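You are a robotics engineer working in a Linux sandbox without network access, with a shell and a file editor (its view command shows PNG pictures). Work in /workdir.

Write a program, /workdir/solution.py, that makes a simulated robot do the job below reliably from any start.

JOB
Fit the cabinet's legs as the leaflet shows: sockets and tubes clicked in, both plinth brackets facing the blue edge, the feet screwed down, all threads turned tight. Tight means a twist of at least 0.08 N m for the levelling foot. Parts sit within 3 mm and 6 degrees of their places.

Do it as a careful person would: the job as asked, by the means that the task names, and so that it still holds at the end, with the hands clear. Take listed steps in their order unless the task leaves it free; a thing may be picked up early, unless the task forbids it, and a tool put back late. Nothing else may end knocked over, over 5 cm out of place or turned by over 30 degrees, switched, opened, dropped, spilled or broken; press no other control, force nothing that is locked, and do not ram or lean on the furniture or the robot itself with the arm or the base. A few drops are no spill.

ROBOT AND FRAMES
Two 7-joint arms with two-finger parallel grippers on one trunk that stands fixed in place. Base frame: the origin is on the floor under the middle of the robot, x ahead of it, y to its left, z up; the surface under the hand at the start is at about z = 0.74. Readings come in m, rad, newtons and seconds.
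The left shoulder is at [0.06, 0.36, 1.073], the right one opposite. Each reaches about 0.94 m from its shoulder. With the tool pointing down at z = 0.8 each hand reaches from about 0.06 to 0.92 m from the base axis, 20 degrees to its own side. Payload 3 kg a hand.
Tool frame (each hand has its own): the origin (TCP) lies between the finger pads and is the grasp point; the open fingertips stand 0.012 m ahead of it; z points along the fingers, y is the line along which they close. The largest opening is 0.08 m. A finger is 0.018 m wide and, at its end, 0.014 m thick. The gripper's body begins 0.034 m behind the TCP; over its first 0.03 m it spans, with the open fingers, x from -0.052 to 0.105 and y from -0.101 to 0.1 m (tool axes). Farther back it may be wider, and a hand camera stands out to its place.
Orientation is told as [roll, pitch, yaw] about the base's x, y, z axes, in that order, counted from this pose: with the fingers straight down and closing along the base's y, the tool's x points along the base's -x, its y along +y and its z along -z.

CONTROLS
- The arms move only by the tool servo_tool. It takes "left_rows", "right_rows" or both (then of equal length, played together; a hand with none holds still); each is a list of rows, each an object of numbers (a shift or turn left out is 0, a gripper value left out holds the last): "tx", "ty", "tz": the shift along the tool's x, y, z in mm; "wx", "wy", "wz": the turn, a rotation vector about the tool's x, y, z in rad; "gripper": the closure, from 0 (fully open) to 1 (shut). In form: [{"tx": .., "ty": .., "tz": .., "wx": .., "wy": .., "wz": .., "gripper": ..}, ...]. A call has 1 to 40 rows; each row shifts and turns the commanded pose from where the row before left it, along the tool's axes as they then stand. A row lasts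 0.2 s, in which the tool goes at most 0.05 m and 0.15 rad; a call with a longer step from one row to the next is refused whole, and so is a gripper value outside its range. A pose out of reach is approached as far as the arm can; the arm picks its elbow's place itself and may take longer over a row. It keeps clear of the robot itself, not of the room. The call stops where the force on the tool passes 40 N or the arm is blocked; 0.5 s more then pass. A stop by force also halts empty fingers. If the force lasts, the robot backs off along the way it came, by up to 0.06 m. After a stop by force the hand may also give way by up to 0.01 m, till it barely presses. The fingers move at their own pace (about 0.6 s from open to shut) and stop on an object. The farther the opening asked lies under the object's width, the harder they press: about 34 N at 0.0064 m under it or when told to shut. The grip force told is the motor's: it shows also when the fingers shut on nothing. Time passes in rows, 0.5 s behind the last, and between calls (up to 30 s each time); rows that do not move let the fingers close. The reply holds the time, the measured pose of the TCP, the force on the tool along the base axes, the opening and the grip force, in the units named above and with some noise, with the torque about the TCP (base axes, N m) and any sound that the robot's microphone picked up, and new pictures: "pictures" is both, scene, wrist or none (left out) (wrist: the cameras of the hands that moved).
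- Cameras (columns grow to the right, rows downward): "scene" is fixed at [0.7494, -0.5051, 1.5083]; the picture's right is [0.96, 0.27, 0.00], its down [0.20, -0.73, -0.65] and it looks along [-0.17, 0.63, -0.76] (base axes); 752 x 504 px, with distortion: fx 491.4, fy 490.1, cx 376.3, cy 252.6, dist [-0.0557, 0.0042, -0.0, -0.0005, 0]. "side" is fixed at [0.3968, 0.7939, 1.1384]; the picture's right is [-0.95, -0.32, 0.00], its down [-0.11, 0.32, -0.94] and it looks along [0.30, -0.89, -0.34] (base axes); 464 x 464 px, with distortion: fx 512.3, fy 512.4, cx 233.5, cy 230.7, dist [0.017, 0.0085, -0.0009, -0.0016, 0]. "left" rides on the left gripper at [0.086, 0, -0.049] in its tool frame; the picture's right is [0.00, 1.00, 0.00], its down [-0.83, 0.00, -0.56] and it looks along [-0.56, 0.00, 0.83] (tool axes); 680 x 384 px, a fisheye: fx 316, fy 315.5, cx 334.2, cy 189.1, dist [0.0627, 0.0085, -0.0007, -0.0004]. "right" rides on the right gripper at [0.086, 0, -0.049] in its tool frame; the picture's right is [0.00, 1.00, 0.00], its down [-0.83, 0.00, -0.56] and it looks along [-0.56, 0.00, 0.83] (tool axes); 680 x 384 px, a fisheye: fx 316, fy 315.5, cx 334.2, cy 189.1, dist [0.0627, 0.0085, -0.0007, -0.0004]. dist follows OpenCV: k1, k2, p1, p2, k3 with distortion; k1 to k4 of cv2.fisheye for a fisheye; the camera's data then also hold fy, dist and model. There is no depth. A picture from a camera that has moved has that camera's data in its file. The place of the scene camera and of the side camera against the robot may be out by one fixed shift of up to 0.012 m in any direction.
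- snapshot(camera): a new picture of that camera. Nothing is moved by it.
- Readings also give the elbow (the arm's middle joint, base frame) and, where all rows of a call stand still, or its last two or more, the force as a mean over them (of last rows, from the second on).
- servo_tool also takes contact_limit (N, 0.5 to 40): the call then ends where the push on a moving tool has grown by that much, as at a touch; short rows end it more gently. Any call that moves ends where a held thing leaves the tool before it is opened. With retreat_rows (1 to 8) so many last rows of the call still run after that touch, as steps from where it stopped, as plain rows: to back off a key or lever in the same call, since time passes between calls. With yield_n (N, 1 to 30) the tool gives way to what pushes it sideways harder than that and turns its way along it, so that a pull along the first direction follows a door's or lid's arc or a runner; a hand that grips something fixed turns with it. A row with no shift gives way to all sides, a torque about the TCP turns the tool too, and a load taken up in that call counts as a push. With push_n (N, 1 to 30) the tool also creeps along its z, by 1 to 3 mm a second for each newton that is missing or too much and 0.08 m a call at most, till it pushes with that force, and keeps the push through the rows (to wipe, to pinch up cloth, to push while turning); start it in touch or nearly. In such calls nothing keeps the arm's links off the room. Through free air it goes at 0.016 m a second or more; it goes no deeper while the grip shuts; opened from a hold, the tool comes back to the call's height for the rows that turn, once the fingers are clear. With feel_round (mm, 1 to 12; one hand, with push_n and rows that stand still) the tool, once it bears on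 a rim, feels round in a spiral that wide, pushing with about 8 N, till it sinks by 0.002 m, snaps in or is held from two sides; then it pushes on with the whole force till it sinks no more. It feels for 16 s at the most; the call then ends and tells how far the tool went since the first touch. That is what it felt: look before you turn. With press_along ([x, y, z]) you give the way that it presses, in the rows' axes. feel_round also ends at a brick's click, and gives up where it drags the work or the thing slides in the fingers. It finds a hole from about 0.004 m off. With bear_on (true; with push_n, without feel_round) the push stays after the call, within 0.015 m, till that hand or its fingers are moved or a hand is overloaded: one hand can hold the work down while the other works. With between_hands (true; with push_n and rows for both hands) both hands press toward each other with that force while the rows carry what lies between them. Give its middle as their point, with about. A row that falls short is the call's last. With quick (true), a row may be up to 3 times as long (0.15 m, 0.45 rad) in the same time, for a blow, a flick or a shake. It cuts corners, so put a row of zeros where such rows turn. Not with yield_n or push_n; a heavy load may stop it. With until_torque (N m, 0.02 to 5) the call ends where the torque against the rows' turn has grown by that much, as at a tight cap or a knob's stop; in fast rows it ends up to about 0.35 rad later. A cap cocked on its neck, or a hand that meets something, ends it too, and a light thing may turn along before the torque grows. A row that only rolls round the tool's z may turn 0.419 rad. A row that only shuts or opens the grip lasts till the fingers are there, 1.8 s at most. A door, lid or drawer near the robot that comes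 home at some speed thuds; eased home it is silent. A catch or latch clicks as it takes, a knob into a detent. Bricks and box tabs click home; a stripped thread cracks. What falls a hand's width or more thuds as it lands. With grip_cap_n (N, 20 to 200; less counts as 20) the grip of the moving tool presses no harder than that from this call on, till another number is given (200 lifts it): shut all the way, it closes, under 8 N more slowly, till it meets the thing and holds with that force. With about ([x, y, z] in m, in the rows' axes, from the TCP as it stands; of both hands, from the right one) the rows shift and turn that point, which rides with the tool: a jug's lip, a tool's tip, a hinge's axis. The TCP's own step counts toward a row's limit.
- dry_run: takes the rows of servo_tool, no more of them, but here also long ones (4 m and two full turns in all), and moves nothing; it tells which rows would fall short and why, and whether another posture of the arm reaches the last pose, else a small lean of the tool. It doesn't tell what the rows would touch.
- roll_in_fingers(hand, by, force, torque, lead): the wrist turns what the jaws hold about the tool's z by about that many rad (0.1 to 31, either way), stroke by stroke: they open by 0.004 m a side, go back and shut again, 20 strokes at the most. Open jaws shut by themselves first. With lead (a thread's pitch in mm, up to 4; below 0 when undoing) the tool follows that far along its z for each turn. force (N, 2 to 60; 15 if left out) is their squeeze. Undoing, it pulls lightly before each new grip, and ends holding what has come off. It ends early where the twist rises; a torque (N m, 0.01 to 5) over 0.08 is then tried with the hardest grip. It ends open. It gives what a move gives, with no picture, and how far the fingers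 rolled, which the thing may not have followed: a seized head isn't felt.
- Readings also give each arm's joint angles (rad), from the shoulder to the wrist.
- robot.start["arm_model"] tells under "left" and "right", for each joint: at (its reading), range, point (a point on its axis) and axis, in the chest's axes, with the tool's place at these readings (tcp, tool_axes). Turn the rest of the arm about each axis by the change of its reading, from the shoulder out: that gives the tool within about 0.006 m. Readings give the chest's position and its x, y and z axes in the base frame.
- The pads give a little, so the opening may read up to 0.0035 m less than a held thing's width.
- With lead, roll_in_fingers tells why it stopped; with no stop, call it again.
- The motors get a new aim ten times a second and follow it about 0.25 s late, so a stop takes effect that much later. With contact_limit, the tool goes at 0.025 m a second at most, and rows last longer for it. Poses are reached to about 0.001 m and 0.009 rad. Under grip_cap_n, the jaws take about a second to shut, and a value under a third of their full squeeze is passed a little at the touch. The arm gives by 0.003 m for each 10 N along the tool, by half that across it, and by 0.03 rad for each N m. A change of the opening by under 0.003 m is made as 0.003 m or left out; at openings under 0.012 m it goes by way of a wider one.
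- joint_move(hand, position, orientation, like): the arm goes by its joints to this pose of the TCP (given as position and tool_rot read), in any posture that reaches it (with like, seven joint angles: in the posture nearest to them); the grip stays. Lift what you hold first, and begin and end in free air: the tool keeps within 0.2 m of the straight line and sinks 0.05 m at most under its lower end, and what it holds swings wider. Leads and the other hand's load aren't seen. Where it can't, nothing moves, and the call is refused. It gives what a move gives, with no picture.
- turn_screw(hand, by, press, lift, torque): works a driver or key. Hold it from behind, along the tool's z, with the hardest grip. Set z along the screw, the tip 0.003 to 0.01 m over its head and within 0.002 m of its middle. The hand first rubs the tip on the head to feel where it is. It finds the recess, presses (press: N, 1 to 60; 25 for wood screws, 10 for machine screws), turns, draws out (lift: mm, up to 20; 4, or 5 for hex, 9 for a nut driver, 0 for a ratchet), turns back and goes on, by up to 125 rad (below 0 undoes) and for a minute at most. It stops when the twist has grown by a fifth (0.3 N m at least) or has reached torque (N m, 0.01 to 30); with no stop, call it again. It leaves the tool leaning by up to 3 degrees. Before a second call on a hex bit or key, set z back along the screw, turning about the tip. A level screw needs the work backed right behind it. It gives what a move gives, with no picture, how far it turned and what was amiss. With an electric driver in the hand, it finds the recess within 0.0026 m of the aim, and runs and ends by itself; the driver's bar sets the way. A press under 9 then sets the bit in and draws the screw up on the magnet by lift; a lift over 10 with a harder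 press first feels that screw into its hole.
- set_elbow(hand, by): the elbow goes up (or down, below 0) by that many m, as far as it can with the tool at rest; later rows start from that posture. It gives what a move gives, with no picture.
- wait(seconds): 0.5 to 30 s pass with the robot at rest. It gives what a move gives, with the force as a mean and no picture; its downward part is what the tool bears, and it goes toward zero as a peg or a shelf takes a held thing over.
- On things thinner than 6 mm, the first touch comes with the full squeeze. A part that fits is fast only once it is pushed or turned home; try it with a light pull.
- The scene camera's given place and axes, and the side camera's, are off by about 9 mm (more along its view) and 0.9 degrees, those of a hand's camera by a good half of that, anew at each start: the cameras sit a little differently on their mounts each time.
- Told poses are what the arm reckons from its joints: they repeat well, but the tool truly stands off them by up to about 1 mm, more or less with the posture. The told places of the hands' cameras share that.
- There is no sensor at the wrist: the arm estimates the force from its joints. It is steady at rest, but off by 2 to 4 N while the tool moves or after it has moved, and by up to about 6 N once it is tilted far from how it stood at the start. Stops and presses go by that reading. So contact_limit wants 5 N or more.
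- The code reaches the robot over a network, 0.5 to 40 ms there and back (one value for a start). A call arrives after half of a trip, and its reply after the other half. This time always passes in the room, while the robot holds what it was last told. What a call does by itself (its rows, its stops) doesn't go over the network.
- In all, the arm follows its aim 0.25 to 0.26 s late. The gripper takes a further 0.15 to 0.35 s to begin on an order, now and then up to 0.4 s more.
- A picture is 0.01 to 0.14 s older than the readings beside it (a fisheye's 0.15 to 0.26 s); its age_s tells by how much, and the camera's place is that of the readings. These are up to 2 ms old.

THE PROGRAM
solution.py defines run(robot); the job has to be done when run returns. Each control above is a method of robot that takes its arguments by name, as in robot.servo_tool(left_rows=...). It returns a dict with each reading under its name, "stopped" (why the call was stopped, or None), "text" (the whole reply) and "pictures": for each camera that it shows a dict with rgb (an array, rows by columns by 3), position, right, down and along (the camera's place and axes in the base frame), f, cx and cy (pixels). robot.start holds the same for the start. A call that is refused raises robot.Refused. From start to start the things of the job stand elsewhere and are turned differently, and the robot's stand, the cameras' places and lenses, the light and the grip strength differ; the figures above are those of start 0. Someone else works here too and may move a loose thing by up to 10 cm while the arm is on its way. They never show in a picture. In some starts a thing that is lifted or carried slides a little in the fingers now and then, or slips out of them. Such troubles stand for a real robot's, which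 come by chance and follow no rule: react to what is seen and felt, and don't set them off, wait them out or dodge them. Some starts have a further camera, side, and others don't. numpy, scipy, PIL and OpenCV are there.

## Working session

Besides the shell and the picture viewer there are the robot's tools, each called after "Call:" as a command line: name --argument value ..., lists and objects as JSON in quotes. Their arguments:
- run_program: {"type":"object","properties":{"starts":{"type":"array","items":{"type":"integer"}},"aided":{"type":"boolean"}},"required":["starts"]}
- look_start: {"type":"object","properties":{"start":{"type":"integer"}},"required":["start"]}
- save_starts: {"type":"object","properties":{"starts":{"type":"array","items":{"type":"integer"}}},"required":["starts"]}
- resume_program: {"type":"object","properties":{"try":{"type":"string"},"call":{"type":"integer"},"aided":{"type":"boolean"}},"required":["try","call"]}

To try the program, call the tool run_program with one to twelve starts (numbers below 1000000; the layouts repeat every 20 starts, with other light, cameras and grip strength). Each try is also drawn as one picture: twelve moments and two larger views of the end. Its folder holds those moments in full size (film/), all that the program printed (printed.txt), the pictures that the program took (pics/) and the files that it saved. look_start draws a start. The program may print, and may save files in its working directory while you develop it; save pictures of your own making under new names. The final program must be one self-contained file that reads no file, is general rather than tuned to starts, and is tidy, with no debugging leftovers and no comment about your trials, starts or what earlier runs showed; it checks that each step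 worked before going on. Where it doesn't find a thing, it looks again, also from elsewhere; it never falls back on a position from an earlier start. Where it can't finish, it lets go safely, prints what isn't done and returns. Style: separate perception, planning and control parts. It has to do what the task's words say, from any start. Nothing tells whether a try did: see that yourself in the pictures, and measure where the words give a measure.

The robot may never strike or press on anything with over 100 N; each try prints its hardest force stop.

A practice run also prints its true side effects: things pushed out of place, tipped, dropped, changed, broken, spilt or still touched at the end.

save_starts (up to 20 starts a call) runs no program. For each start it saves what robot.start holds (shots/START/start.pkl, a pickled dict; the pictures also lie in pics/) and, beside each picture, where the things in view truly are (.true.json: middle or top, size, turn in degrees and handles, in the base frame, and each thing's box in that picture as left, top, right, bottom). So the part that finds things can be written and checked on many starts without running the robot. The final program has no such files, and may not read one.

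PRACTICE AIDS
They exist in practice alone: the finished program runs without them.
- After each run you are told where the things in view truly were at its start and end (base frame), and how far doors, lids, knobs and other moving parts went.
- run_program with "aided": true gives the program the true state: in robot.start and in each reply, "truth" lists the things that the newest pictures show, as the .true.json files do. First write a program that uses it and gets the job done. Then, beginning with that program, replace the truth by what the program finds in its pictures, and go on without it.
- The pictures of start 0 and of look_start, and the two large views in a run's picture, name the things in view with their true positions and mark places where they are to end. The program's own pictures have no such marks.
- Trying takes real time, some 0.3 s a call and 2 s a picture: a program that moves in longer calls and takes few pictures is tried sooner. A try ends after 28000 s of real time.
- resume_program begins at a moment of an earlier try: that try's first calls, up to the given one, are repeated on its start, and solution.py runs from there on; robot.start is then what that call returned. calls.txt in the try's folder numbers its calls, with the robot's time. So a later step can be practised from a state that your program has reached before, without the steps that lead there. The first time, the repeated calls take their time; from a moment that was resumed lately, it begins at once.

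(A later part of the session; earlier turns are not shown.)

```bash
cd /workdir; wc -l src/*.py; cat src/1_models.py src/2_perception.py
```

```text
  349 src/1_models.py
  255 src/2_perception.py
  177 src/3_search.py
  479 src/4_planning.py
  215 src/5_control.py
  457 src/6_job.py
 1932 total
"""Fits four legs (socket, tube, plinth bracket, levelling foot) to a cabinet's floor panel.

Sections: models, perception, planning, control, the job. Lengths are in m, angles in rad.
"""
from dataclasses import dataclass, field
from functools import cached_property, lru_cache
from itertools import combinations, islice, product, takewhile

import cv2
import numpy as np
from scipy import ndimage
from scipy.optimize import least_squares
from scipy.spatial.transform import Rotation

# ======================================================================================
# Models: poses, solids, the parts and the hand
# ======================================================================================

X, Y, Z = np.eye(3)
DOWN = np.diag([-1.0, 1.0, -1.0])  # tool axes with the fingers straight down


class Setback(Exception):
    """A step did not go as planned; look again and try anew."""


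class Impasse(Setback):
    """A setback that is not worth many more tries."""


def turn(vector):
    return Rotation.from_rotvec(vector).as_matrix()


def unit(v):
    return v / (np.linalg.norm(v, axis=-1, keepdims=True) + 1e-12)


def wrap(angle):
    return (angle + np.pi) % (2 * np.pi) - np.pi


def angles(step):
    """A full turn in steps of so many degrees."""
    return np.radians(np.arange(-180, 180, step))


def heading(v):
    return np.arctan2(v[1], v[0])


def apart(a, b):
    """Horizontal distance of two points."""
    return float(np.hypot(a[0] - b[0], a[1] - b[1]))


def swing(a, b):
    """The least rotation that takes direction a to direction b."""
    axis = np.cross(a, b)
    return turn(unit(axis) * np.arctan2(np.linalg.norm(axis), a @ b))


@dataclass(frozen=True, eq=False)
class Pose:
    p: np.ndarray
    R: np.ndarray = field(default_factory=lambda: np.eye(3))

    def __call__(self, points):
        return points @ self.R.T + self.p

    def __matmul__(self, other):
        return Pose(self(other.p), self.R @ other.R)

    def local(self, points):
        return (points - self.p) @ self.R

    def inverse(self):
        return Pose(-self.p @ self.R, self.R.T)

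    def shifted(self, by):
        return Pose(self.p + by, self.R)

    def at_height(self, z):
        return self.shifted((z - self.p[2]) * Z)

    def turned(self, rotation, about):
        return Pose(about + rotation @ (self.p - about), rotation @ self.R)

    def near(self, other, distance, angle):
        return (np.linalg.norm(self.p - other.p) < distance
                and np.trace(self.R.T @ other.R) > 1 + 2 * np.cos(angle))

    @property
    def axis(self):
        return self.R[:, 2]

    @property
    def tilt(self):
        return float(np.arccos(np.clip(self.R[2, 2], -1, 1)))


def slab_span(origin, rays, low, high):
    """Ray lengths at which rays enter and leave the space between two planes."""
    rays = np.where(np.abs(rays) < 1e-9, 1e-9, rays)
    a, b = (low - origin) / rays, (high - origin) / rays
    return np.minimum(a, b), np.maximum(a, b)


def pipe_span(origin, rays, radius):
    """Ray lengths at which rays enter and leave an endless cylinder about z."""
    a = (rays[:, :2] ** 2).sum(1) + 1e-12
    b = rays[:, :2] @ origin[:2] / a
    square = b * b - (origin[:2] @ origin[:2] - radius ** 2) / a
    root = np.where(square > 0, np.sqrt(np.abs(square)), -np.inf)
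    return -b - root, -b + root


@dataclass(frozen=True)
class Drum:
    """A cylinder about z, hollow if it has a bore."""
    low: float
    high: float
    radius: float
    bore: float = 0.0

    def cast(self, origin, rays):
        slab, pipe = slab_span(origin[2], rays[:, 2], self.low, self.high), pipe_span(origin, rays, self.radius)
        enter, leave = np.maximum(slab[0], pipe[0]), np.minimum(slab[1], pipe[1])
        if self.bore:
            hollow = pipe_span(origin, rays, self.bore)
            enter = np.where((hollow[0] < enter) & (enter < hollow[1]), hollow[1], enter)
        return np.where((enter <= leave) & (enter > 0), enter, np.inf)

    def distance(self, points):
        r = np.hypot(points[..., 0], points[..., 1])
        out = np.maximum(r - self.radius, self.bore - r) if self.bore else r - self.radius
        along = np.maximum(self.low - points[..., 2], points[..., 2] - self.high)
        return np.hypot(np.maximum(out, 0), np.maximum(along, 0)) + np.minimum(np.maximum(out, along), 0)

    def _round(self, radius, step):
        marks = np.linspace(0, 2 * np.pi, max(8, int(2 * np.pi * radius / step)), endpoint=False)
        return np.stack([np.cos(marks), np.sin(marks), 0 * marks], 1)

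    def edges(self, eye, step):
        """Points and tangents of the rims and of the side lines as seen from the eye."""
        for radius, z in product({self.radius, self.bore} - {0.0}, {self.low, self.high}):
            out = self._round(radius, min(step, radius / 5))
            yield radius * out + z * Z, np.cross(Z, out)
        heights = np.arange(self.low + step / 2, self.high, step)[:, None]
        spread = np.arccos(min(1.0, self.radius / (np.hypot(*eye[:2]) + 1e-9)))
        for angle in heading(eye) + np.array([-spread, spread]):
            yield self.radius * turn(angle * Z)[:, 0] + heights * Z, np.tile(Z, (len(heights), 1))

    def corners(self):
        return np.array(list(product(*[(-self.radius, self.radius)] * 2, (self.low, self.high))))

    def skin(self, step):
        heights = np.linspace(self.low, self.high, 2 + int((self.high - self.low) / step))
        return np.vstack([self.radius * self._round(self.radius, step) + z * Z for z in heights])


class Box:
    def __init__(self, x, y, z):
        self.low, self.high = np.sort([x, y, z], axis=1).T

    def cast(self, origin, rays):
        enter, leave = slab_span(origin, rays, self.low, self.high)
        enter, leave = enter.max(1), leave.min(1)
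        return np.where((enter <= leave) & (enter > 0), enter, np.inf)

    def distance(self, points):
        out = np.maximum(self.low - points, points - self.high)
        return np.linalg.norm(np.maximum(out, 0), axis=-1) + np.minimum(out.max(-1), 0)

    def edges(self, eye, step):
        for k in range(3):
            marks = np.arange(step / 2, self.high[k] - self.low[k], step)[:, None]
            for corner in self.corners():
                if corner[k] == self.low[k]:
                    yield corner + marks * np.eye(3)[k], np.tile(np.eye(3)[k], (len(marks), 1))

    def corners(self):
        return np.array(list(product(*zip(self.low, self.high))))

    def skin(self, step):
        grid = np.array(list(product(*[np.linspace(a, b, 2 + int((b - a) / step))
                                       for a, b in zip(self.low, self.high)])))
        return grid[self.distance(grid) > -1e-6]


@dataclass(frozen=True)
class Hold:
    """A place to grip a part, in its own frame, and the hand's turns there in degrees."""
    point: tuple
    width: float
    cost: float = 0.0
    depth: float = 0.003                        # how far ahead of the TCP that point lies
    rolls: tuple = (0,)                         # about the part's axis
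    skews: tuple = tuple(range(-180, 180, 15))  # of the fingers from that axis
    twists: tuple = (0,)                        # about the fingers, so that they shut aslant


@dataclass(frozen=True, eq=False)
class Shape:
    """A kind of thing. Its origin is the middle of its lower end as fitted, z its axis."""
    name: str
    solids: tuple
    length: float = 0.0
    seat: float = 0.0      # height of the origin over the panel when fitted
    mouth: float = 0.0     # height over the panel of the rim that it has to pass
    entry: float = 0.0     # how far past that rim it is led before it may be let go
    holds: tuple = ()
    rests: tuple = ()      # each a turn in which it rests on a flat top, then turns from which it falls to that
    pale: bool = False     # light grey, else dark grey
    round: bool = True
    ends_alike: bool = False

    def cast(self, origin, rays):
        return np.min([solid.cast(origin, rays) for solid in self.solids], axis=0)

    def distance(self, points):
        return np.min([solid.distance(points) for solid in self.solids], axis=0)

    @cached_property
    def skin(self):
        return np.vstack([solid.skin(0.008) for solid in self.solids])

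    @cached_property
    def corners(self):
        return np.vstack([solid.corners() for solid in self.solids])


def tipped(axis, *degrees):
    return tuple(turn(np.radians(angle) * axis) for angle in degrees)


def shallow_holds(width, *heights):
    """Holds with the very fingertips on a round part that lies in a groove."""
    return tuple(Hold((0, 0, z), width, 1.0, 0.009, skews=(-120, -105, -90, -75, -60, 60, 75, 90, 105, 120))
                 for z in heights)


def wall_holds():
    """Holds on the bracket's ring with one finger inside it, which suit any turn of the hand."""
    walls = [(angle, 0.0171, 0.0066) for angle in range(60, 301, 15)] + [(0, 0.0191, 0.0106)]
    return tuple(Hold(tuple(turn(np.radians(angle) * Z) @ (radius, 0, height)), width, 0.6, 0.010,
                      (angle - 90, angle + 90), (skew,))
                 for height, skew in ((0.010, 0), (0.006, 180)) for angle, radius, width in walls)


HOLE = Shape("hole", (Drum(-0.0001, 0.0, 0.0075),))
SOCKET = Shape("socket", (Drum(0.0, 0.012, 0.007), Drum(0.012, 0.017, 0.029), Drum(0.017, 0.047, 0.020, 0.0162)),
               length=0.047, seat=-0.012, mouth=0.0, entry=0.003,
               rests=(tipped(Y, 29, 45), tipped(Y, 107, 90, 120)),
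               holds=(Hold((0, 0, 0.032), 0.040),
                      Hold((0, 0, 0.0145), 0.058, 0.4),
                      Hold((0.019, 0, 0.0295), 0.035, 2.0, skews=(75, 90), twists=(-90, 90)),
                      *shallow_holds(0.040, 0.036)))
TUBE = Shape("tube", (Drum(0.0, 0.100, 0.016, 0.0113),),
             length=0.100, seat=0.005, mouth=0.035, entry=0.007, ends_alike=True,
             rests=(tipped(Y, 0), tipped(Y, 90, 75, 105)),
             holds=(Hold((0, 0, 0.076), 0.032),
                    Hold((0, 0, 0.090), 0.032, 0.4),
                    Hold((0, 0, 0.050), 0.032, 0.4),
                    *(Hold((0, 0, z), 0.032, 2.0, skews=(-90, 90), twists=(-35, -20, 20, 35)) for z in (0.05, 0.08)),
                    *shallow_holds(0.032, 0.06, 0.08, 0.093)))
BRACKET = Shape("bracket", (Drum(0.0, 0.016, 0.0204, 0.0165), Box((0.0195, 0.0244), (-0.022, 0.022), (0.0, 0.024))),
                length=0.024, seat=0.035, mouth=0.105, entry=0.010, pale=True, round=False,
                rests=(tipped(Y, 0, -20, 20, -45, 40) + tipped(X, -20, 20, -45, 45), tipped(Y, 90, 75, 110, 125),
                       tipped(Y, 191, 180), tipped(X, 90), tipped(X, -90)),
                holds=(Hold((0, 0, 0.010), 0.041, 0.0, 0.010, (0, 180)),
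                       Hold((0, 0, 0.010), 0.041, 0.3, 0.010, (-15, 15, 165, 195), (0,)),
                       Hold((0.002, 0, 0.010), 0.045, 0.4, 0.008, (-90, 90)),
                       Hold((0.022, 0, 0.015), 0.044, 0.8, 0.007, (0, 180)),
                       Hold((-0.015, 0, 0.008), 0.016, 2.0, rolls=(120, 150, 180, 210, 240), skews=(90,),
                            twists=(-90, 90)),
                       *wall_holds()))
FOOT = Shape("foot", (Drum(0.002, 0.035, 0.0106), Drum(0.035, 0.0635, 0.0161), Drum(0.0635, 0.074, 0.0281),
                      Drum(0.074, 0.076, 0.0268)),
             length=0.076, seat=0.0712, mouth=0.105, entry=0.010,
             rests=(tipped(Y, 75, 60, 90, 105), tipped(Y, 180)),
             holds=(Hold((0, 0, 0.069), 0.056, 0.0, 0.001),
                    Hold((0, 0, 0.046), 0.032, 0.4),
                    Hold((0, 0, 0.020), 0.021, 0.8),
                    Hold((0.028, 0, 0.0698), 0.0125, 2.0, skews=(90,), twists=(-90, 90)),
                    *shallow_holds(0.032, 0.046)))
KIT = {SOCKET: 4, TUBE: 4, BRACKET: 2, FOOT: 4}  # in the leaflet's order

# The panel's origin is the middle of its top; its x axis points to the blue edge.
PANEL_HALF = np.array([0.14, 0.15])
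HOLES = np.array([[x, y, 0.0] for x in (0.09, -0.09) for y in (0.10, -0.10)])
PANEL_THICKNESS = 0.018
TRIM = Shape("trim", (*(Box((x, x), (-0.15, 0.15), (-PANEL_THICKNESS, 0)) for x in (-0.14, 0.14)),
                      *(Box((-0.14, 0.14), (y, y), (-PANEL_THICKNESS, 0)) for y in (-0.15, 0.15)),
                      Box((0.12, 0.14), (-0.15, 0.15), (0, 0))))  # the panel's sides and its blue edge
CLEATS_HALF = ((0.084, 0.163), (0.153, 0.09))  # of the pairs of strips that hem the panel in
STAND_TOPS = {SOCKET: -0.004, FOOT: 0.004}      # over the panel's top
PEG = Shape("wood", (Drum(-0.02, 0.015, 0.0105),))
TABLE_TOP = 0.74
THREAD_PITCH_MM = 4.0
THREAD_LENGTH = 0.012

WIDEST = 0.08
FINGER_WIDTH = 0.020
WRIST_RADIUS = 0.065
PALM = (Box((-0.033, 0.033), (-0.103, 0.103), (-0.11, -0.034)),
        Box((-0.055, 0.0), (-0.02, 0.02), (-0.085, -0.041)),
        Box((0.0, 0.108), (-0.018, 0.018), (-0.10, -0.045)),
        Box((-0.05, 0.05), (-0.10, 0.10), (-0.16, -0.11)),
        Box((-0.05, 0.05), (-0.05, 0.05), (-0.27, -0.16)))


def fingers(gap):
    """The fingers' boxes in the tool frame at this opening."""
    steps = ((0.0, 0.014, -0.004, 0.012), (0.005, 0.022, -0.016, -0.004), (0.010, 0.027, -0.034, -0.016))
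    return tuple(Box((-FINGER_WIDTH / 2, FINGER_WIDTH / 2),
                     (side * (gap / 2 + inner), side * (gap / 2 + outer)), (back, front))
                 for side in (-1, 1) for inner, outer, back, front in steps)


@dataclass(eq=False)
class Part:
    shape: Shape
    pose: Pose
    tried: list = field(default_factory=list)  # tool poses in which a hand has gone for it

    @property
    def middle(self):
        return self.pose(self.shape.length / 2 * Z)

    @property
    def points(self):
        return self.pose(self.shape.skin)

    @property
    def upright(self):
        return self.pose.tilt < 0.01

    def cast(self, eye, rays):
        return self.shape.cast(self.pose.local(eye), rays @ self.pose.R)

    def distance(self, points):
        return self.shape.distance(self.pose.local(points))

    def at(self, pose):
        return Part(self.shape, pose)

    def same(self, other):
        return other is not None and other.shape is self.shape and np.linalg.norm(other.middle - self.middle) < 0.012


# ======================================================================================
# Perception: the hand cameras, the panel and the poses of parts
# ======================================================================================

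class View:
    """A hand camera's picture with its lens, its pose and the fingers that show in it."""

    def __init__(self, picture, tool, gap, correction):
        u, _, vt = np.linalg.svd(np.array([picture[k] for k in ("right", "down", "along")], float).T)
        self.told = Pose(np.array(picture["position"], float), u @ vt)
        self.pose = self.told @ correction
        self.tool = tool
        self.fingers = Part(Shape("fingers", fingers(gap - 0.004) + fingers(gap + 0.004)), tool)
        self.focal = np.array([picture["f"], picture.get("fy", picture["f"])])
        self.centre = np.array([picture["cx"], picture["cy"]])
        self.bend = [float(k) for k in picture["dist"][:4]]
        self.raw = np.asarray(picture["rgb"])[..., :3]
        self.size = np.array(self.raw.shape[1::-1])

    def shift(self, by):
        self.told, self.pose, self.tool = (pose.shifted(by) for pose in (self.told, self.pose, self.tool))
        self.fingers.pose = self.tool

    def _stretch(self, angle):
        k, square = self.bend, angle * angle
        return 1 + square * (k[0] + square * (k[1] + square * (k[2] + square * k[3])))

    def project(self, points, pose=None):
        q = (pose or self.pose).local(points)
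        off = np.sqrt(q[..., 0] ** 2 + q[..., 1] ** 2) + 1e-9
        angle = np.minimum(np.arctan2(off, q[..., 2]), 1.6)
        return q[..., :2] * (angle * self._stretch(angle) / off)[..., None] * self.focal + self.centre

    def rays(self, pixels):
        flat = (pixels - self.centre) / self.focal
        off = np.linalg.norm(flat, axis=-1, keepdims=True) + 1e-9
        angle = off
        for _ in range(6):
            angle = off / self._stretch(angle)
        return np.concatenate([flat / off * np.sin(angle), np.cos(angle)], -1) @ self.pose.R.T

    def on_level(self, pixels, z):
        rays = self.rays(pixels)
        return self.pose.p + rays * ((z - self.pose.p[2]) / np.minimum(rays[..., 2:], -1e-3))

    def shows(self, pixels, border=3):
        return ((pixels >= border) & (pixels < self.size - border - 1)).all(-1)

    def cover(self, parts, grow=0):
        """Mask of the pixels that these parts take up."""
        mask = np.zeros(self.raw.shape[:2], np.uint8)
        for part in parts:
            for solid in part.shape.solids:
                pixels = self.project(part.pose(solid.skin(0.012)))
                if self.shows(pixels).any():
                    cv2.fillConvexPoly(mask, cv2.convexHull(np.round(pixels).astype(np.int32)), 1)
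        return cv2.dilate(mask, np.ones((2 * grow + 1,) * 2, np.uint8)) > 0

    @cached_property
    def rgb(self):
        """The picture, lightly smoothed, with white at about 1."""
        smooth = cv2.GaussianBlur(self.raw.astype(np.float32), (0, 0), 0.7)
        return smooth / max(float(np.percentile(smooth[..., 1], 97)), 60.0)

    def channel(self, shape):
        """The colour in which a shape stands out best against wood."""
        return self.rgb[..., 2] if shape.pale else 0.7 * self.rgb[..., 0] + 0.3 * self.rgb[..., 1]


def sample(image, pixels):
    return ndimage.map_coordinates(image, [pixels[..., 1], pixels[..., 0]], order=1, mode="nearest")


def ramp(value, zero, one):
    return np.clip((value - zero) / (one - zero), 0, 1)


# ---- the panel and the cameras' mounts ----

def dark_spots(view):
    """Middles of the small dark spots that have white all round."""
    light = view.rgb.min(2)
    around = cv2.morphologyEx(light, cv2.MORPH_CLOSE, np.ones((41, 41), np.uint8))
    depth = ramp(light / (around + 1e-3), 0.8, 0.55)
    labels, _ = ndimage.label((depth > 0.5) & (around > 0.55))
    spots = []
    for index, (rows, cols) in enumerate(ndimage.find_objects(labels), 1):
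        if min(rows.start, cols.start) < 8 or max(rows.stop - rows.start, cols.stop - cols.start) > 40:
            continue
        patch = slice(rows.start - 8, rows.stop + 8), slice(cols.start - 8, cols.stop + 8)
        away = ndimage.distance_transform_edt(labels[patch] != index)
        rim = (light[patch] / around[patch])[(away > 4) & (away < 8)]
        if (away == 0).sum() >= 12 and rim.size and rim.min() > 0.78:
            row, col = ndimage.center_of_mass(depth[patch] * (away < 3))
            spots.append((patch[1].start + col, patch[0].start + row))
    return np.array(spots).reshape(-1, 2)


def blue_edge_score(view, panel):
    """How blue the panel's +x edge would be in this view."""
    strip = np.array([[[x, y, 0.0] for x in np.arange(0.115, 0.155, 0.003)] for y in np.linspace(-0.1, 0.1, 9)])
    pixels = view.project(panel(strip))
    blue = sample(view.rgb[..., 2] - view.rgb[..., 0], pixels) * view.shows(pixels)
    return float(np.median(blue.max(1)))


def find_panel(view):
    """The panel's pose from its four holes and its blue edge, or None."""
    spots = dark_spots(view)
    rough = view.on_level(spots, TABLE_TOP + 2 * PANEL_THICKNESS)
    near = [i for i in range(len(spots)) if apart(rough[i], view.pose.p) < 0.7][:16]
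    best, least = None, 1.5
    for four in map(list, combinations(near, 4)):
        middle = rough[four].mean(0)
        if np.abs(np.linalg.norm(rough[four] - middle, axis=1) / np.linalg.norm(HOLES[0]) - 1).max() > 0.25:
            continue
        for corner in rough[four]:
            guess = Pose(middle, turn((heading(corner - middle) - heading(HOLES[0])) * Z))
            seen = spots[four][np.linalg.norm(guess(HOLES)[:, None] - rough[four], axis=2).argmin(1)]
            fit = least_squares(lambda v: (view.project(Pose(v[:3], turn(v[3] * Z))(HOLES)) - seen).ravel(),
                                np.r_[middle, heading(guess.R[:, 0])], x_scale=0.01)
            panel, error = Pose(fit.x[:3], turn(fit.x[3] * Z)), np.sqrt(np.mean(fit.fun ** 2))
            if error < least and blue_edge_score(view, panel) > 0.12:
                best, least = panel, error
    return best


def calibrate(views, panel):
    """Fit a camera's error on its mount and the panel's pose to the holes in several views."""
    spots = [dark_spots(view) for view in views]

    def unpack(v):
        return Pose(v[:3], turn(v[3:6])), Pose(panel.p + v[6:9], turn(v[9] * Z) @ panel.R)

    def misses(v):
        correction, moved = unpack(v)
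        for view, seen in zip(views, spots):
            for pixel in view.project(moved(HOLES), view.told @ correction) if len(seen) else ():
                yield min(seen - pixel, key=np.linalg.norm)

    spread = np.array([0.006] * 3 + [0.01] * 3 + [0.03] * 3 + [0.1])
    v = np.zeros(10)
    for gate in (35, 6, 2.5):
        used = np.linalg.norm(list(misses(v)), axis=1) < gate
        v = least_squares(lambda v: np.r_[np.array(list(misses(v)))[used].ravel(), 0.4 * v / spread],
                          v, x_scale=spread, loss="soft_l1", f_scale=gate / 4).x
    if used.sum() < 12:
        raise Setback("too few holes seen to calibrate the camera")
    correction, panel = unpack(v)
    for view in views:
        view.pose = view.told @ correction
    return correction, panel


# ---- fitting a shape's edges to pictures ----

def contour(part, view, others):
    """The edges of a part that should show in a view.

    Gives their points (part's frame), their pixels, their normals in the picture and the
    sign of the step in brightness along each normal (0 where it may be either).
    """
    eye = view.pose.p
    step = 4 * np.linalg.norm(part.middle - eye) / view.focal[0]
    lines = [line for solid in part.shape.solids for line in solid.edges(part.pose.local(eye), step)]
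    points, tangents = (np.vstack(column) for column in zip(*lines))
    pixels = view.project(part.pose(points))
    along = unit(view.project(part.pose(points + 1e-4 * tangents)) - pixels)
    normals = along[:, ::-1] * (1, -1)
    depth = np.linalg.norm(part.pose(points) - eye, axis=1)
    others = [o for o in others + [view.fingers] if o is not part]
    keep, hits, shades = view.shows(pixels, 6), [], []
    for side in (-1, 1):
        rays = view.rays(pixels + 0.25 * side * normals)
        hit = part.cast(eye, rays)
        upward = part.distance(eye + rays * np.minimum(hit, 9)[:, None] + 1e-5 * Z) / 1e-5
        hits.append(hit)
        shades.append(np.where(hit < 9, np.clip(upward, 0, 1), 0.5 if part.shape.pale else 2.0))
    contrast = shades[1] - shades[0]
    keep &= (np.abs(np.minimum(*hits) - depth) < 0.006) & (np.abs(contrast) > 0.45)
    outline = np.maximum(*hits) > 9
    unsure = np.maximum(*shades) < 0.7
    for side, hit in zip((-1, 1), hits):
        rays = view.rays(pixels[keep] + 3 * side * normals[keep])
        blocked = np.zeros(len(rays), bool)
        for other in others:
            reach = other.cast(eye, rays)
            blocked |= reach < depth[keep] - 0.005
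            unsure[keep] |= (reach < 9) & (other.shape.name != "wood")
            if other.shape.length and other.shape.pale == part.shape.pale or other is view.fingers:
                blocked |= (reach < 9) & (hit[keep] > 9)
        keep[keep] = ~blocked
    signs = np.sign(contrast) * ~(part.shape.pale & outline & unsure)
    return points[keep], pixels[keep], normals[keep], signs[keep], outline[keep]


def nearest_edges(image, pixels, normals, signs, window):
    """For each pixel, the offset along its normal of the best edge, and that edge's strength."""
    offsets = np.arange(-window - 1, window + 1.01, 0.5)
    lines = pixels[:, None] + offsets[:, None] * normals[:, None]
    sideways = (normals[:, ::-1] * (1, -1))[:, None]
    profile = sum(sample(image, lines + k * sideways) for k in (-1, 0, 1)) / 3
    slope = profile[:, 2:] - profile[:, :-2]
    slope = np.where(signs[:, None] == 0, np.abs(slope), slope * signs[:, None])
    before, at, after = slope[:, :-2], slope[:, 1:-1], slope[:, 2:]
    strength = np.where((at >= before) & (at > after), at / (profile[:, 2:-2] + 0.15), 0)
    best = (np.sqrt(np.maximum(strength, 0)) * np.exp(-0.5 * (offsets[2:-2] / window) ** 2)).argmax(1)
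    pick = np.arange(len(pixels)), best
    nudge = 0.25 * (before[pick] - after[pick]) / np.minimum(before[pick] - 2 * at[pick] + after[pick], -1e-6)
    return offsets[2:-2][best] + np.clip(nudge, -0.25, 0.25), strength[pick]


def refine(part, views, others, spread, axes=np.eye(3), pivot=None, windows=(6, 3, 2)):
    """Move a part so that its edges meet those in the pictures.

    spread tells how far it may be off along and about the axes. Gives the pose and the
    share of its outline that the pictures bear out.
    """
    spread, pivot = np.array(spread, float), part.middle if pivot is None else pivot
    others = [other for other in others if other is not part]
    images = [view.channel(part.shape) for view in views]

    def moved(v):
        rotation = turn(axes @ (v * spread)[3:])
        if part.shape.round:
            rotation = swing(part.pose.axis, rotation @ part.pose.axis)
        return part.pose.turned(rotation, pivot).shifted(axes @ (v * spread)[:3])

    def misfit(v):
        pose = moved(v)
        return np.concatenate([((view.project(pose(points)) - found) * normals).sum(1)
                               for view, points, found, normals in marks])

    v = np.zeros(6)
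    for window in windows:
        marks, strengths, counts = [], [], []
        for view, image in zip(views, images):
            points, pixels, normals, signs, outline = contour(part.at(moved(v)), view, others)
            offsets, strength = nearest_edges(image, pixels, normals, signs, window)
            marks.append((view, points, pixels + offsets[:, None] * normals, normals))
            strengths.append(strength)
            counts.append(outline | part.shape.pale)
        strength, counts = np.concatenate(strengths), np.concatenate(counts)
        trust = ramp(strength, 0.02, 0.12)
        if (trust > 0).sum() < 12:
            return part.pose, 0.0
        for _ in range(3):
            error = misfit(v)
            slopes = np.stack([(misfit(v + 1e-3 * d) - error) / 1e-3 for d in np.eye(6)], 1)
            weighted = slopes.T * (trust / (1 + (3 * error / window) ** 2))
            v = v - np.linalg.solve(weighted @ slopes + np.eye(6), weighted @ error + v)
    met = (np.abs(misfit(v)) < 1.3) & (strength > 0.03)
    return moved(v), float(met[counts].sum() / max(counts.sum(), 20))
```

```bash
cd /workdir; cat src/3_search.py
```

```text
# ---- searching for parts ----

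def evidence(view, pale):
    """Per pixel, from 0 to 1, how much it looks like a dark part, or like a pale part's lit edge."""
    red, green, blue = np.moveaxis(cv2.GaussianBlur(view.rgb, (0, 0), 0.8), 2, 0)
    warmth = np.log((red + 0.03) / (blue + 0.03))
    middling = (green > 0.3) & (green < 0.85)
    warmth -= np.percentile(warmth[middling], 75) if middling.any() else 0.6
    if pale:
        rise = blue - cv2.erode(blue, np.ones((7, 7), np.uint8))
        return ramp(warmth, -0.17, -0.30) * ramp(green, 0.42, 0.55) * ramp(rise, 0.06, 0.16)
    limit = np.interp(green, (0.05, 0.1, 0.2, 0.3, 0.52, 0.62), (0.5, 0.15, -0.08, -0.25, -0.36, -0.9))
    return ramp(limit - warmth, -0.06, 0.06) * ramp(warmth, -1.0, -0.8)


class Volume:
    """A grid round a place: how well all views agree that each cell holds an unknown part."""
    CELL = 0.003

    def __init__(self, views, known, centre, pale):
        self.low = np.array([centre[0] - 0.25, centre[1] - 0.25, TABLE_TOP - 0.015])
        size = np.ceil(np.array([0.5, 0.5, 0.24]) / self.CELL).astype(int)
        cells = self.low + self.CELL * np.moveaxis(np.indices(size), 0, -1).reshape(size[0], -1, 3)
        total, seen = np.full(cells.shape[:2], 0.2, np.float32), np.ones(cells.shape[:2], np.float32)
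        for view in views:
            free = (~view.cover(known + [view.fingers], 5 if pale else 2)).astype(np.float32)
            layers = np.dstack([evidence(view, pale).astype(np.float32) * free, free])
            looked = cv2.remap(layers, view.project(cells).astype(np.float32), None, cv2.INTER_LINEAR)
            total += looked[..., 0]
            seen += looked[..., 1]
        self.sharp = ((total / np.maximum(seen, 3.5)) ** 2).reshape(size)
        self.soft = ndimage.gaussian_filter(self.sharp, 0.004 / self.CELL)

    def at(self, points, sharp):
        index = np.round((points - self.low) / self.CELL).astype(int)
        flat = np.ravel_multi_index(np.moveaxis(index, -1, 0), self.sharp.shape, mode="clip")
        return (self.sharp if sharp else self.soft).ravel()[flat]

    def lumps(self, most):
        """Middles of part-sized lumps, the clearest first."""
        coarse, cell = self.soft[::2, ::2, ::2], 2 * self.CELL
        lump = ndimage.gaussian_filter(coarse, 0.010 / cell) - ndimage.gaussian_filter(coarse, 0.025 / cell)
        lump[..., :4] = 0
        peaks = np.argwhere((lump == ndimage.maximum_filter(lump, 7)) & (lump > 0.01))
        return self.low + cell * peaks[np.argsort(-lump[tuple(peaks.T)])[:most]]


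def probes(shape):
    """Points about the shape's middle where a volume should be full, and where it should be empty."""
    chance = np.random.default_rng(0)
    if shape.pale:
        full = np.vstack([points for solid in shape.solids for points, _ in solid.edges(Z, 0.004)])
        around = full + 0.008 * unit(chance.normal(size=full.shape))
    else:
        full = shape.skin[np.abs(shape.distance(shape.skin)) < 1e-4]
        full = full - 0.002 * unit(full * (1, 1, 0))
        around = np.vstack([full + 0.010 * unit(full * (1, 1, 0)), full + 0.008 * Z, full - 0.008 * Z])
    around = around[shape.distance(around) > 0.005]
    return [chance.permutation(points)[:count] - shape.length / 2 * Z for points, count in ((full, 110), (around, 60))]


def swarm(shape, volume, centre, axis, play):
    """The pose near a place, with its axis within play of the given one, that best fills the volume."""
    chance, (full, empty) = np.random.default_rng(1), probes(shape)
    count, kept = (2400, 60) if shape.pale else (600, 30)

    def jolt(size):
        return turn(chance.normal(size=(count, 3)) * size)

    middles = centre + chance.uniform(-0.03, 0.03, (count, 3))
    turns = jolt(play) @ swing(Z, axis) @ turn(chance.uniform(-np.pi, np.pi, (count, 1)) * Z)
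    for stage, stride in enumerate(0.009 * 0.72 ** np.arange(8)):
        arms = [points @ turns.transpose(0, 2, 1) for points in (full, empty)]
        filled, beside = (volume.at(middles[:, None] + arm, stage > 3) for arm in arms)
        heights = arms[0][..., 2] - arms[0][..., 2].min(1, keepdims=True)
        weights = (heights > 0.012) + 1e-3 if shape.pale else np.ones_like(heights)
        scores = (filled * weights).sum(1) / weights.sum(1) - 0.6 * beside.mean(1)
        scores[middles[:, 2] + arms[0][..., 2].min(1) < TABLE_TOP - 0.008] = -1
        order = np.argsort(-scores)[:kept]
        best = Pose(middles[order[0]], turns[order[0]]) @ Pose(-shape.length / 2 * Z), scores[order[0]]
        parents = np.resize(order, count)
        middles = middles[parents] + chance.normal(size=(count, 3)) * stride
        turns = jolt(stride * 40 * np.array([play > 0, play > 0, 1])) @ turns[parents]
    return best


def best_fit(fits):
    return max(fits, key=lambda fit: fit[1], default=(None, 0.0))


def look_for(shape, volume, centre, views, others, fallen):
    """The best fit of a shape to a lump, standing or in any pose, with the share of outline borne out."""
    axes = [unit(np.array(v, float)) for v in product((-1, 0, 1), repeat=3) if sum(map(abs, v)) in (1, 3)]
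    guesses = [swarm(shape, volume, centre, axis, 0.35 * fallen) for axis in (axes if fallen else [Z])]
    guesses.sort(key=lambda guess: -guess[1])
    spread = [0.01] * 3 + [0.2 * fallen] * 2 + [0.2]
    pose, support = best_fit(refine(Part(shape, pose), views, others, spread, windows=(8, 5, 3, 2))
                             for pose, score in guesses[:5] if score > 0.05)
    return Part(shape, pose), support


def find_in_hand(held, view, others):
    """The pose of a held part, which may have slid between the pads or swung about them."""
    tool = view.tool
    axes = swing(tool.axis, np.copysign(1, held.pose.axis @ tool.axis) * held.pose.axis) @ tool.R

    def tried(slide, swung, play, windows):
        guess = held.pose.turned(turn(swung * tool.R[:, 1]), tool.p).shifted(-slide * Z)
        return refine(held.at(guess), [view], others, (0.004, 0.0007, 0.004, 0.005, play, 0.1), axes, tool.p, windows)

    steady = tried(0, 0, 0.005, (4, 3, 2))
    if steady[1] > 0.92:
        return steady
    slid = best_fit(tried(slide, swung, 0.08, (12, 6, 3, 2))
                    for slide, swung in product((0, 0.006, 0.012), (0, -0.15, 0.15, -0.35, 0.35)))
    return slid if slid[1] > steady[1] + 0.08 else steady


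def find_on_leg(part, seat, views, others):
    """The pose of a part that stands on a leg, anywhere between its seat and the leg's mouth."""
    shape, axes = part.shape, swing(part.pose.axis, Z) @ part.pose.R

    def tried(rise, yaw):
        guess = part.at(Pose(seat + rise * Z, turn(yaw * Z) @ axes))
        return refine(guess, views, others, (0.002, 0.002, 0.004, 0, 0, 0.1), windows=(10, 5, 3, 2))

    fit = best_fit(tried(rise, 0) for rise in np.arange(0, shape.mouth - shape.seat, 0.006))
    return fit if shape.round or fit[1] > 0.8 else best_fit([fit] + [tried(0, yaw) for yaw in angles(20)])


def carried(points, things, gap):
    """Whether one of the things comes this close to the points."""
    return any(thing.distance(points).min() < gap for thing in things if thing.shape.name != "leaflet")


def plausible(points, parts, furniture):
    """Whether a part could take up these points: close to something that carries it, and not inside anything."""
    gaps = [thing.distance(points) + (0.004 if thing in furniture else -0.002) for thing in parts + furniture]
    return carried(points, parts + furniture, 0.025) and np.mean(np.min(gaps, axis=0) < 0) < 0.4


def find_parts(views, known, furniture, wanted, places, fallen, least=0.52, within=0.4):
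    """Parts near some places beyond the known ones, standing or also fallen; wanted counts the missing ones."""
    found = []

    def accepted(fits, least):
        parts = []
        for part, support in sorted(fits, key=lambda fit: -fit[1]):
            if (support > least and sum(other.shape is part.shape for other in parts) < wanted[part.shape]
                    and plausible(part.points, known + found + parts, furniture)):
                parts.append(part)
        return parts

    for pale in (False, True):
        shapes, fits = [shape for shape, count in wanted.items() if count > 0 and shape.pale == pale], []
        others = known + found + furniture
        trim = [Part(TRIM, thing.pose) for thing in furniture if pale and thing.shape.name == "panel"]
        for place in places if shapes else ():
            volume = Volume(views, known + found + trim, place, pale)
            lumps = [lump for lump in volume.lumps(40) if apart(lump, place) < within
                     and all(thing.distance(lump) > -0.01 for thing in furniture)
                     and carried(lump, others, 0.04 if pale else 0.11)]
            for rank, lump in enumerate(lumps[:20]):
                sure = accepted(fits, 0.8)
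                if len(sure) == sum(wanted[shape] for shape in shapes):
                    break
                if any(part.distance(lump) < 0.01 or np.linalg.norm(part.middle - lump) < 0.02 for part in sure):
                    continue
                standing = [look_for(shape, volume, lump, views, others, False) for shape in shapes]
                fits += standing
                if fallen and (0 if rank < 4 else 0.55) <= best_fit(standing)[1] < 0.92:
                    lying = [look_for(shape, volume, lump, views, others, True) for shape in shapes]
                    fits += [(part, support - 0.05) for part, support in lying]
        found += accepted(fits, least)
    return found
```

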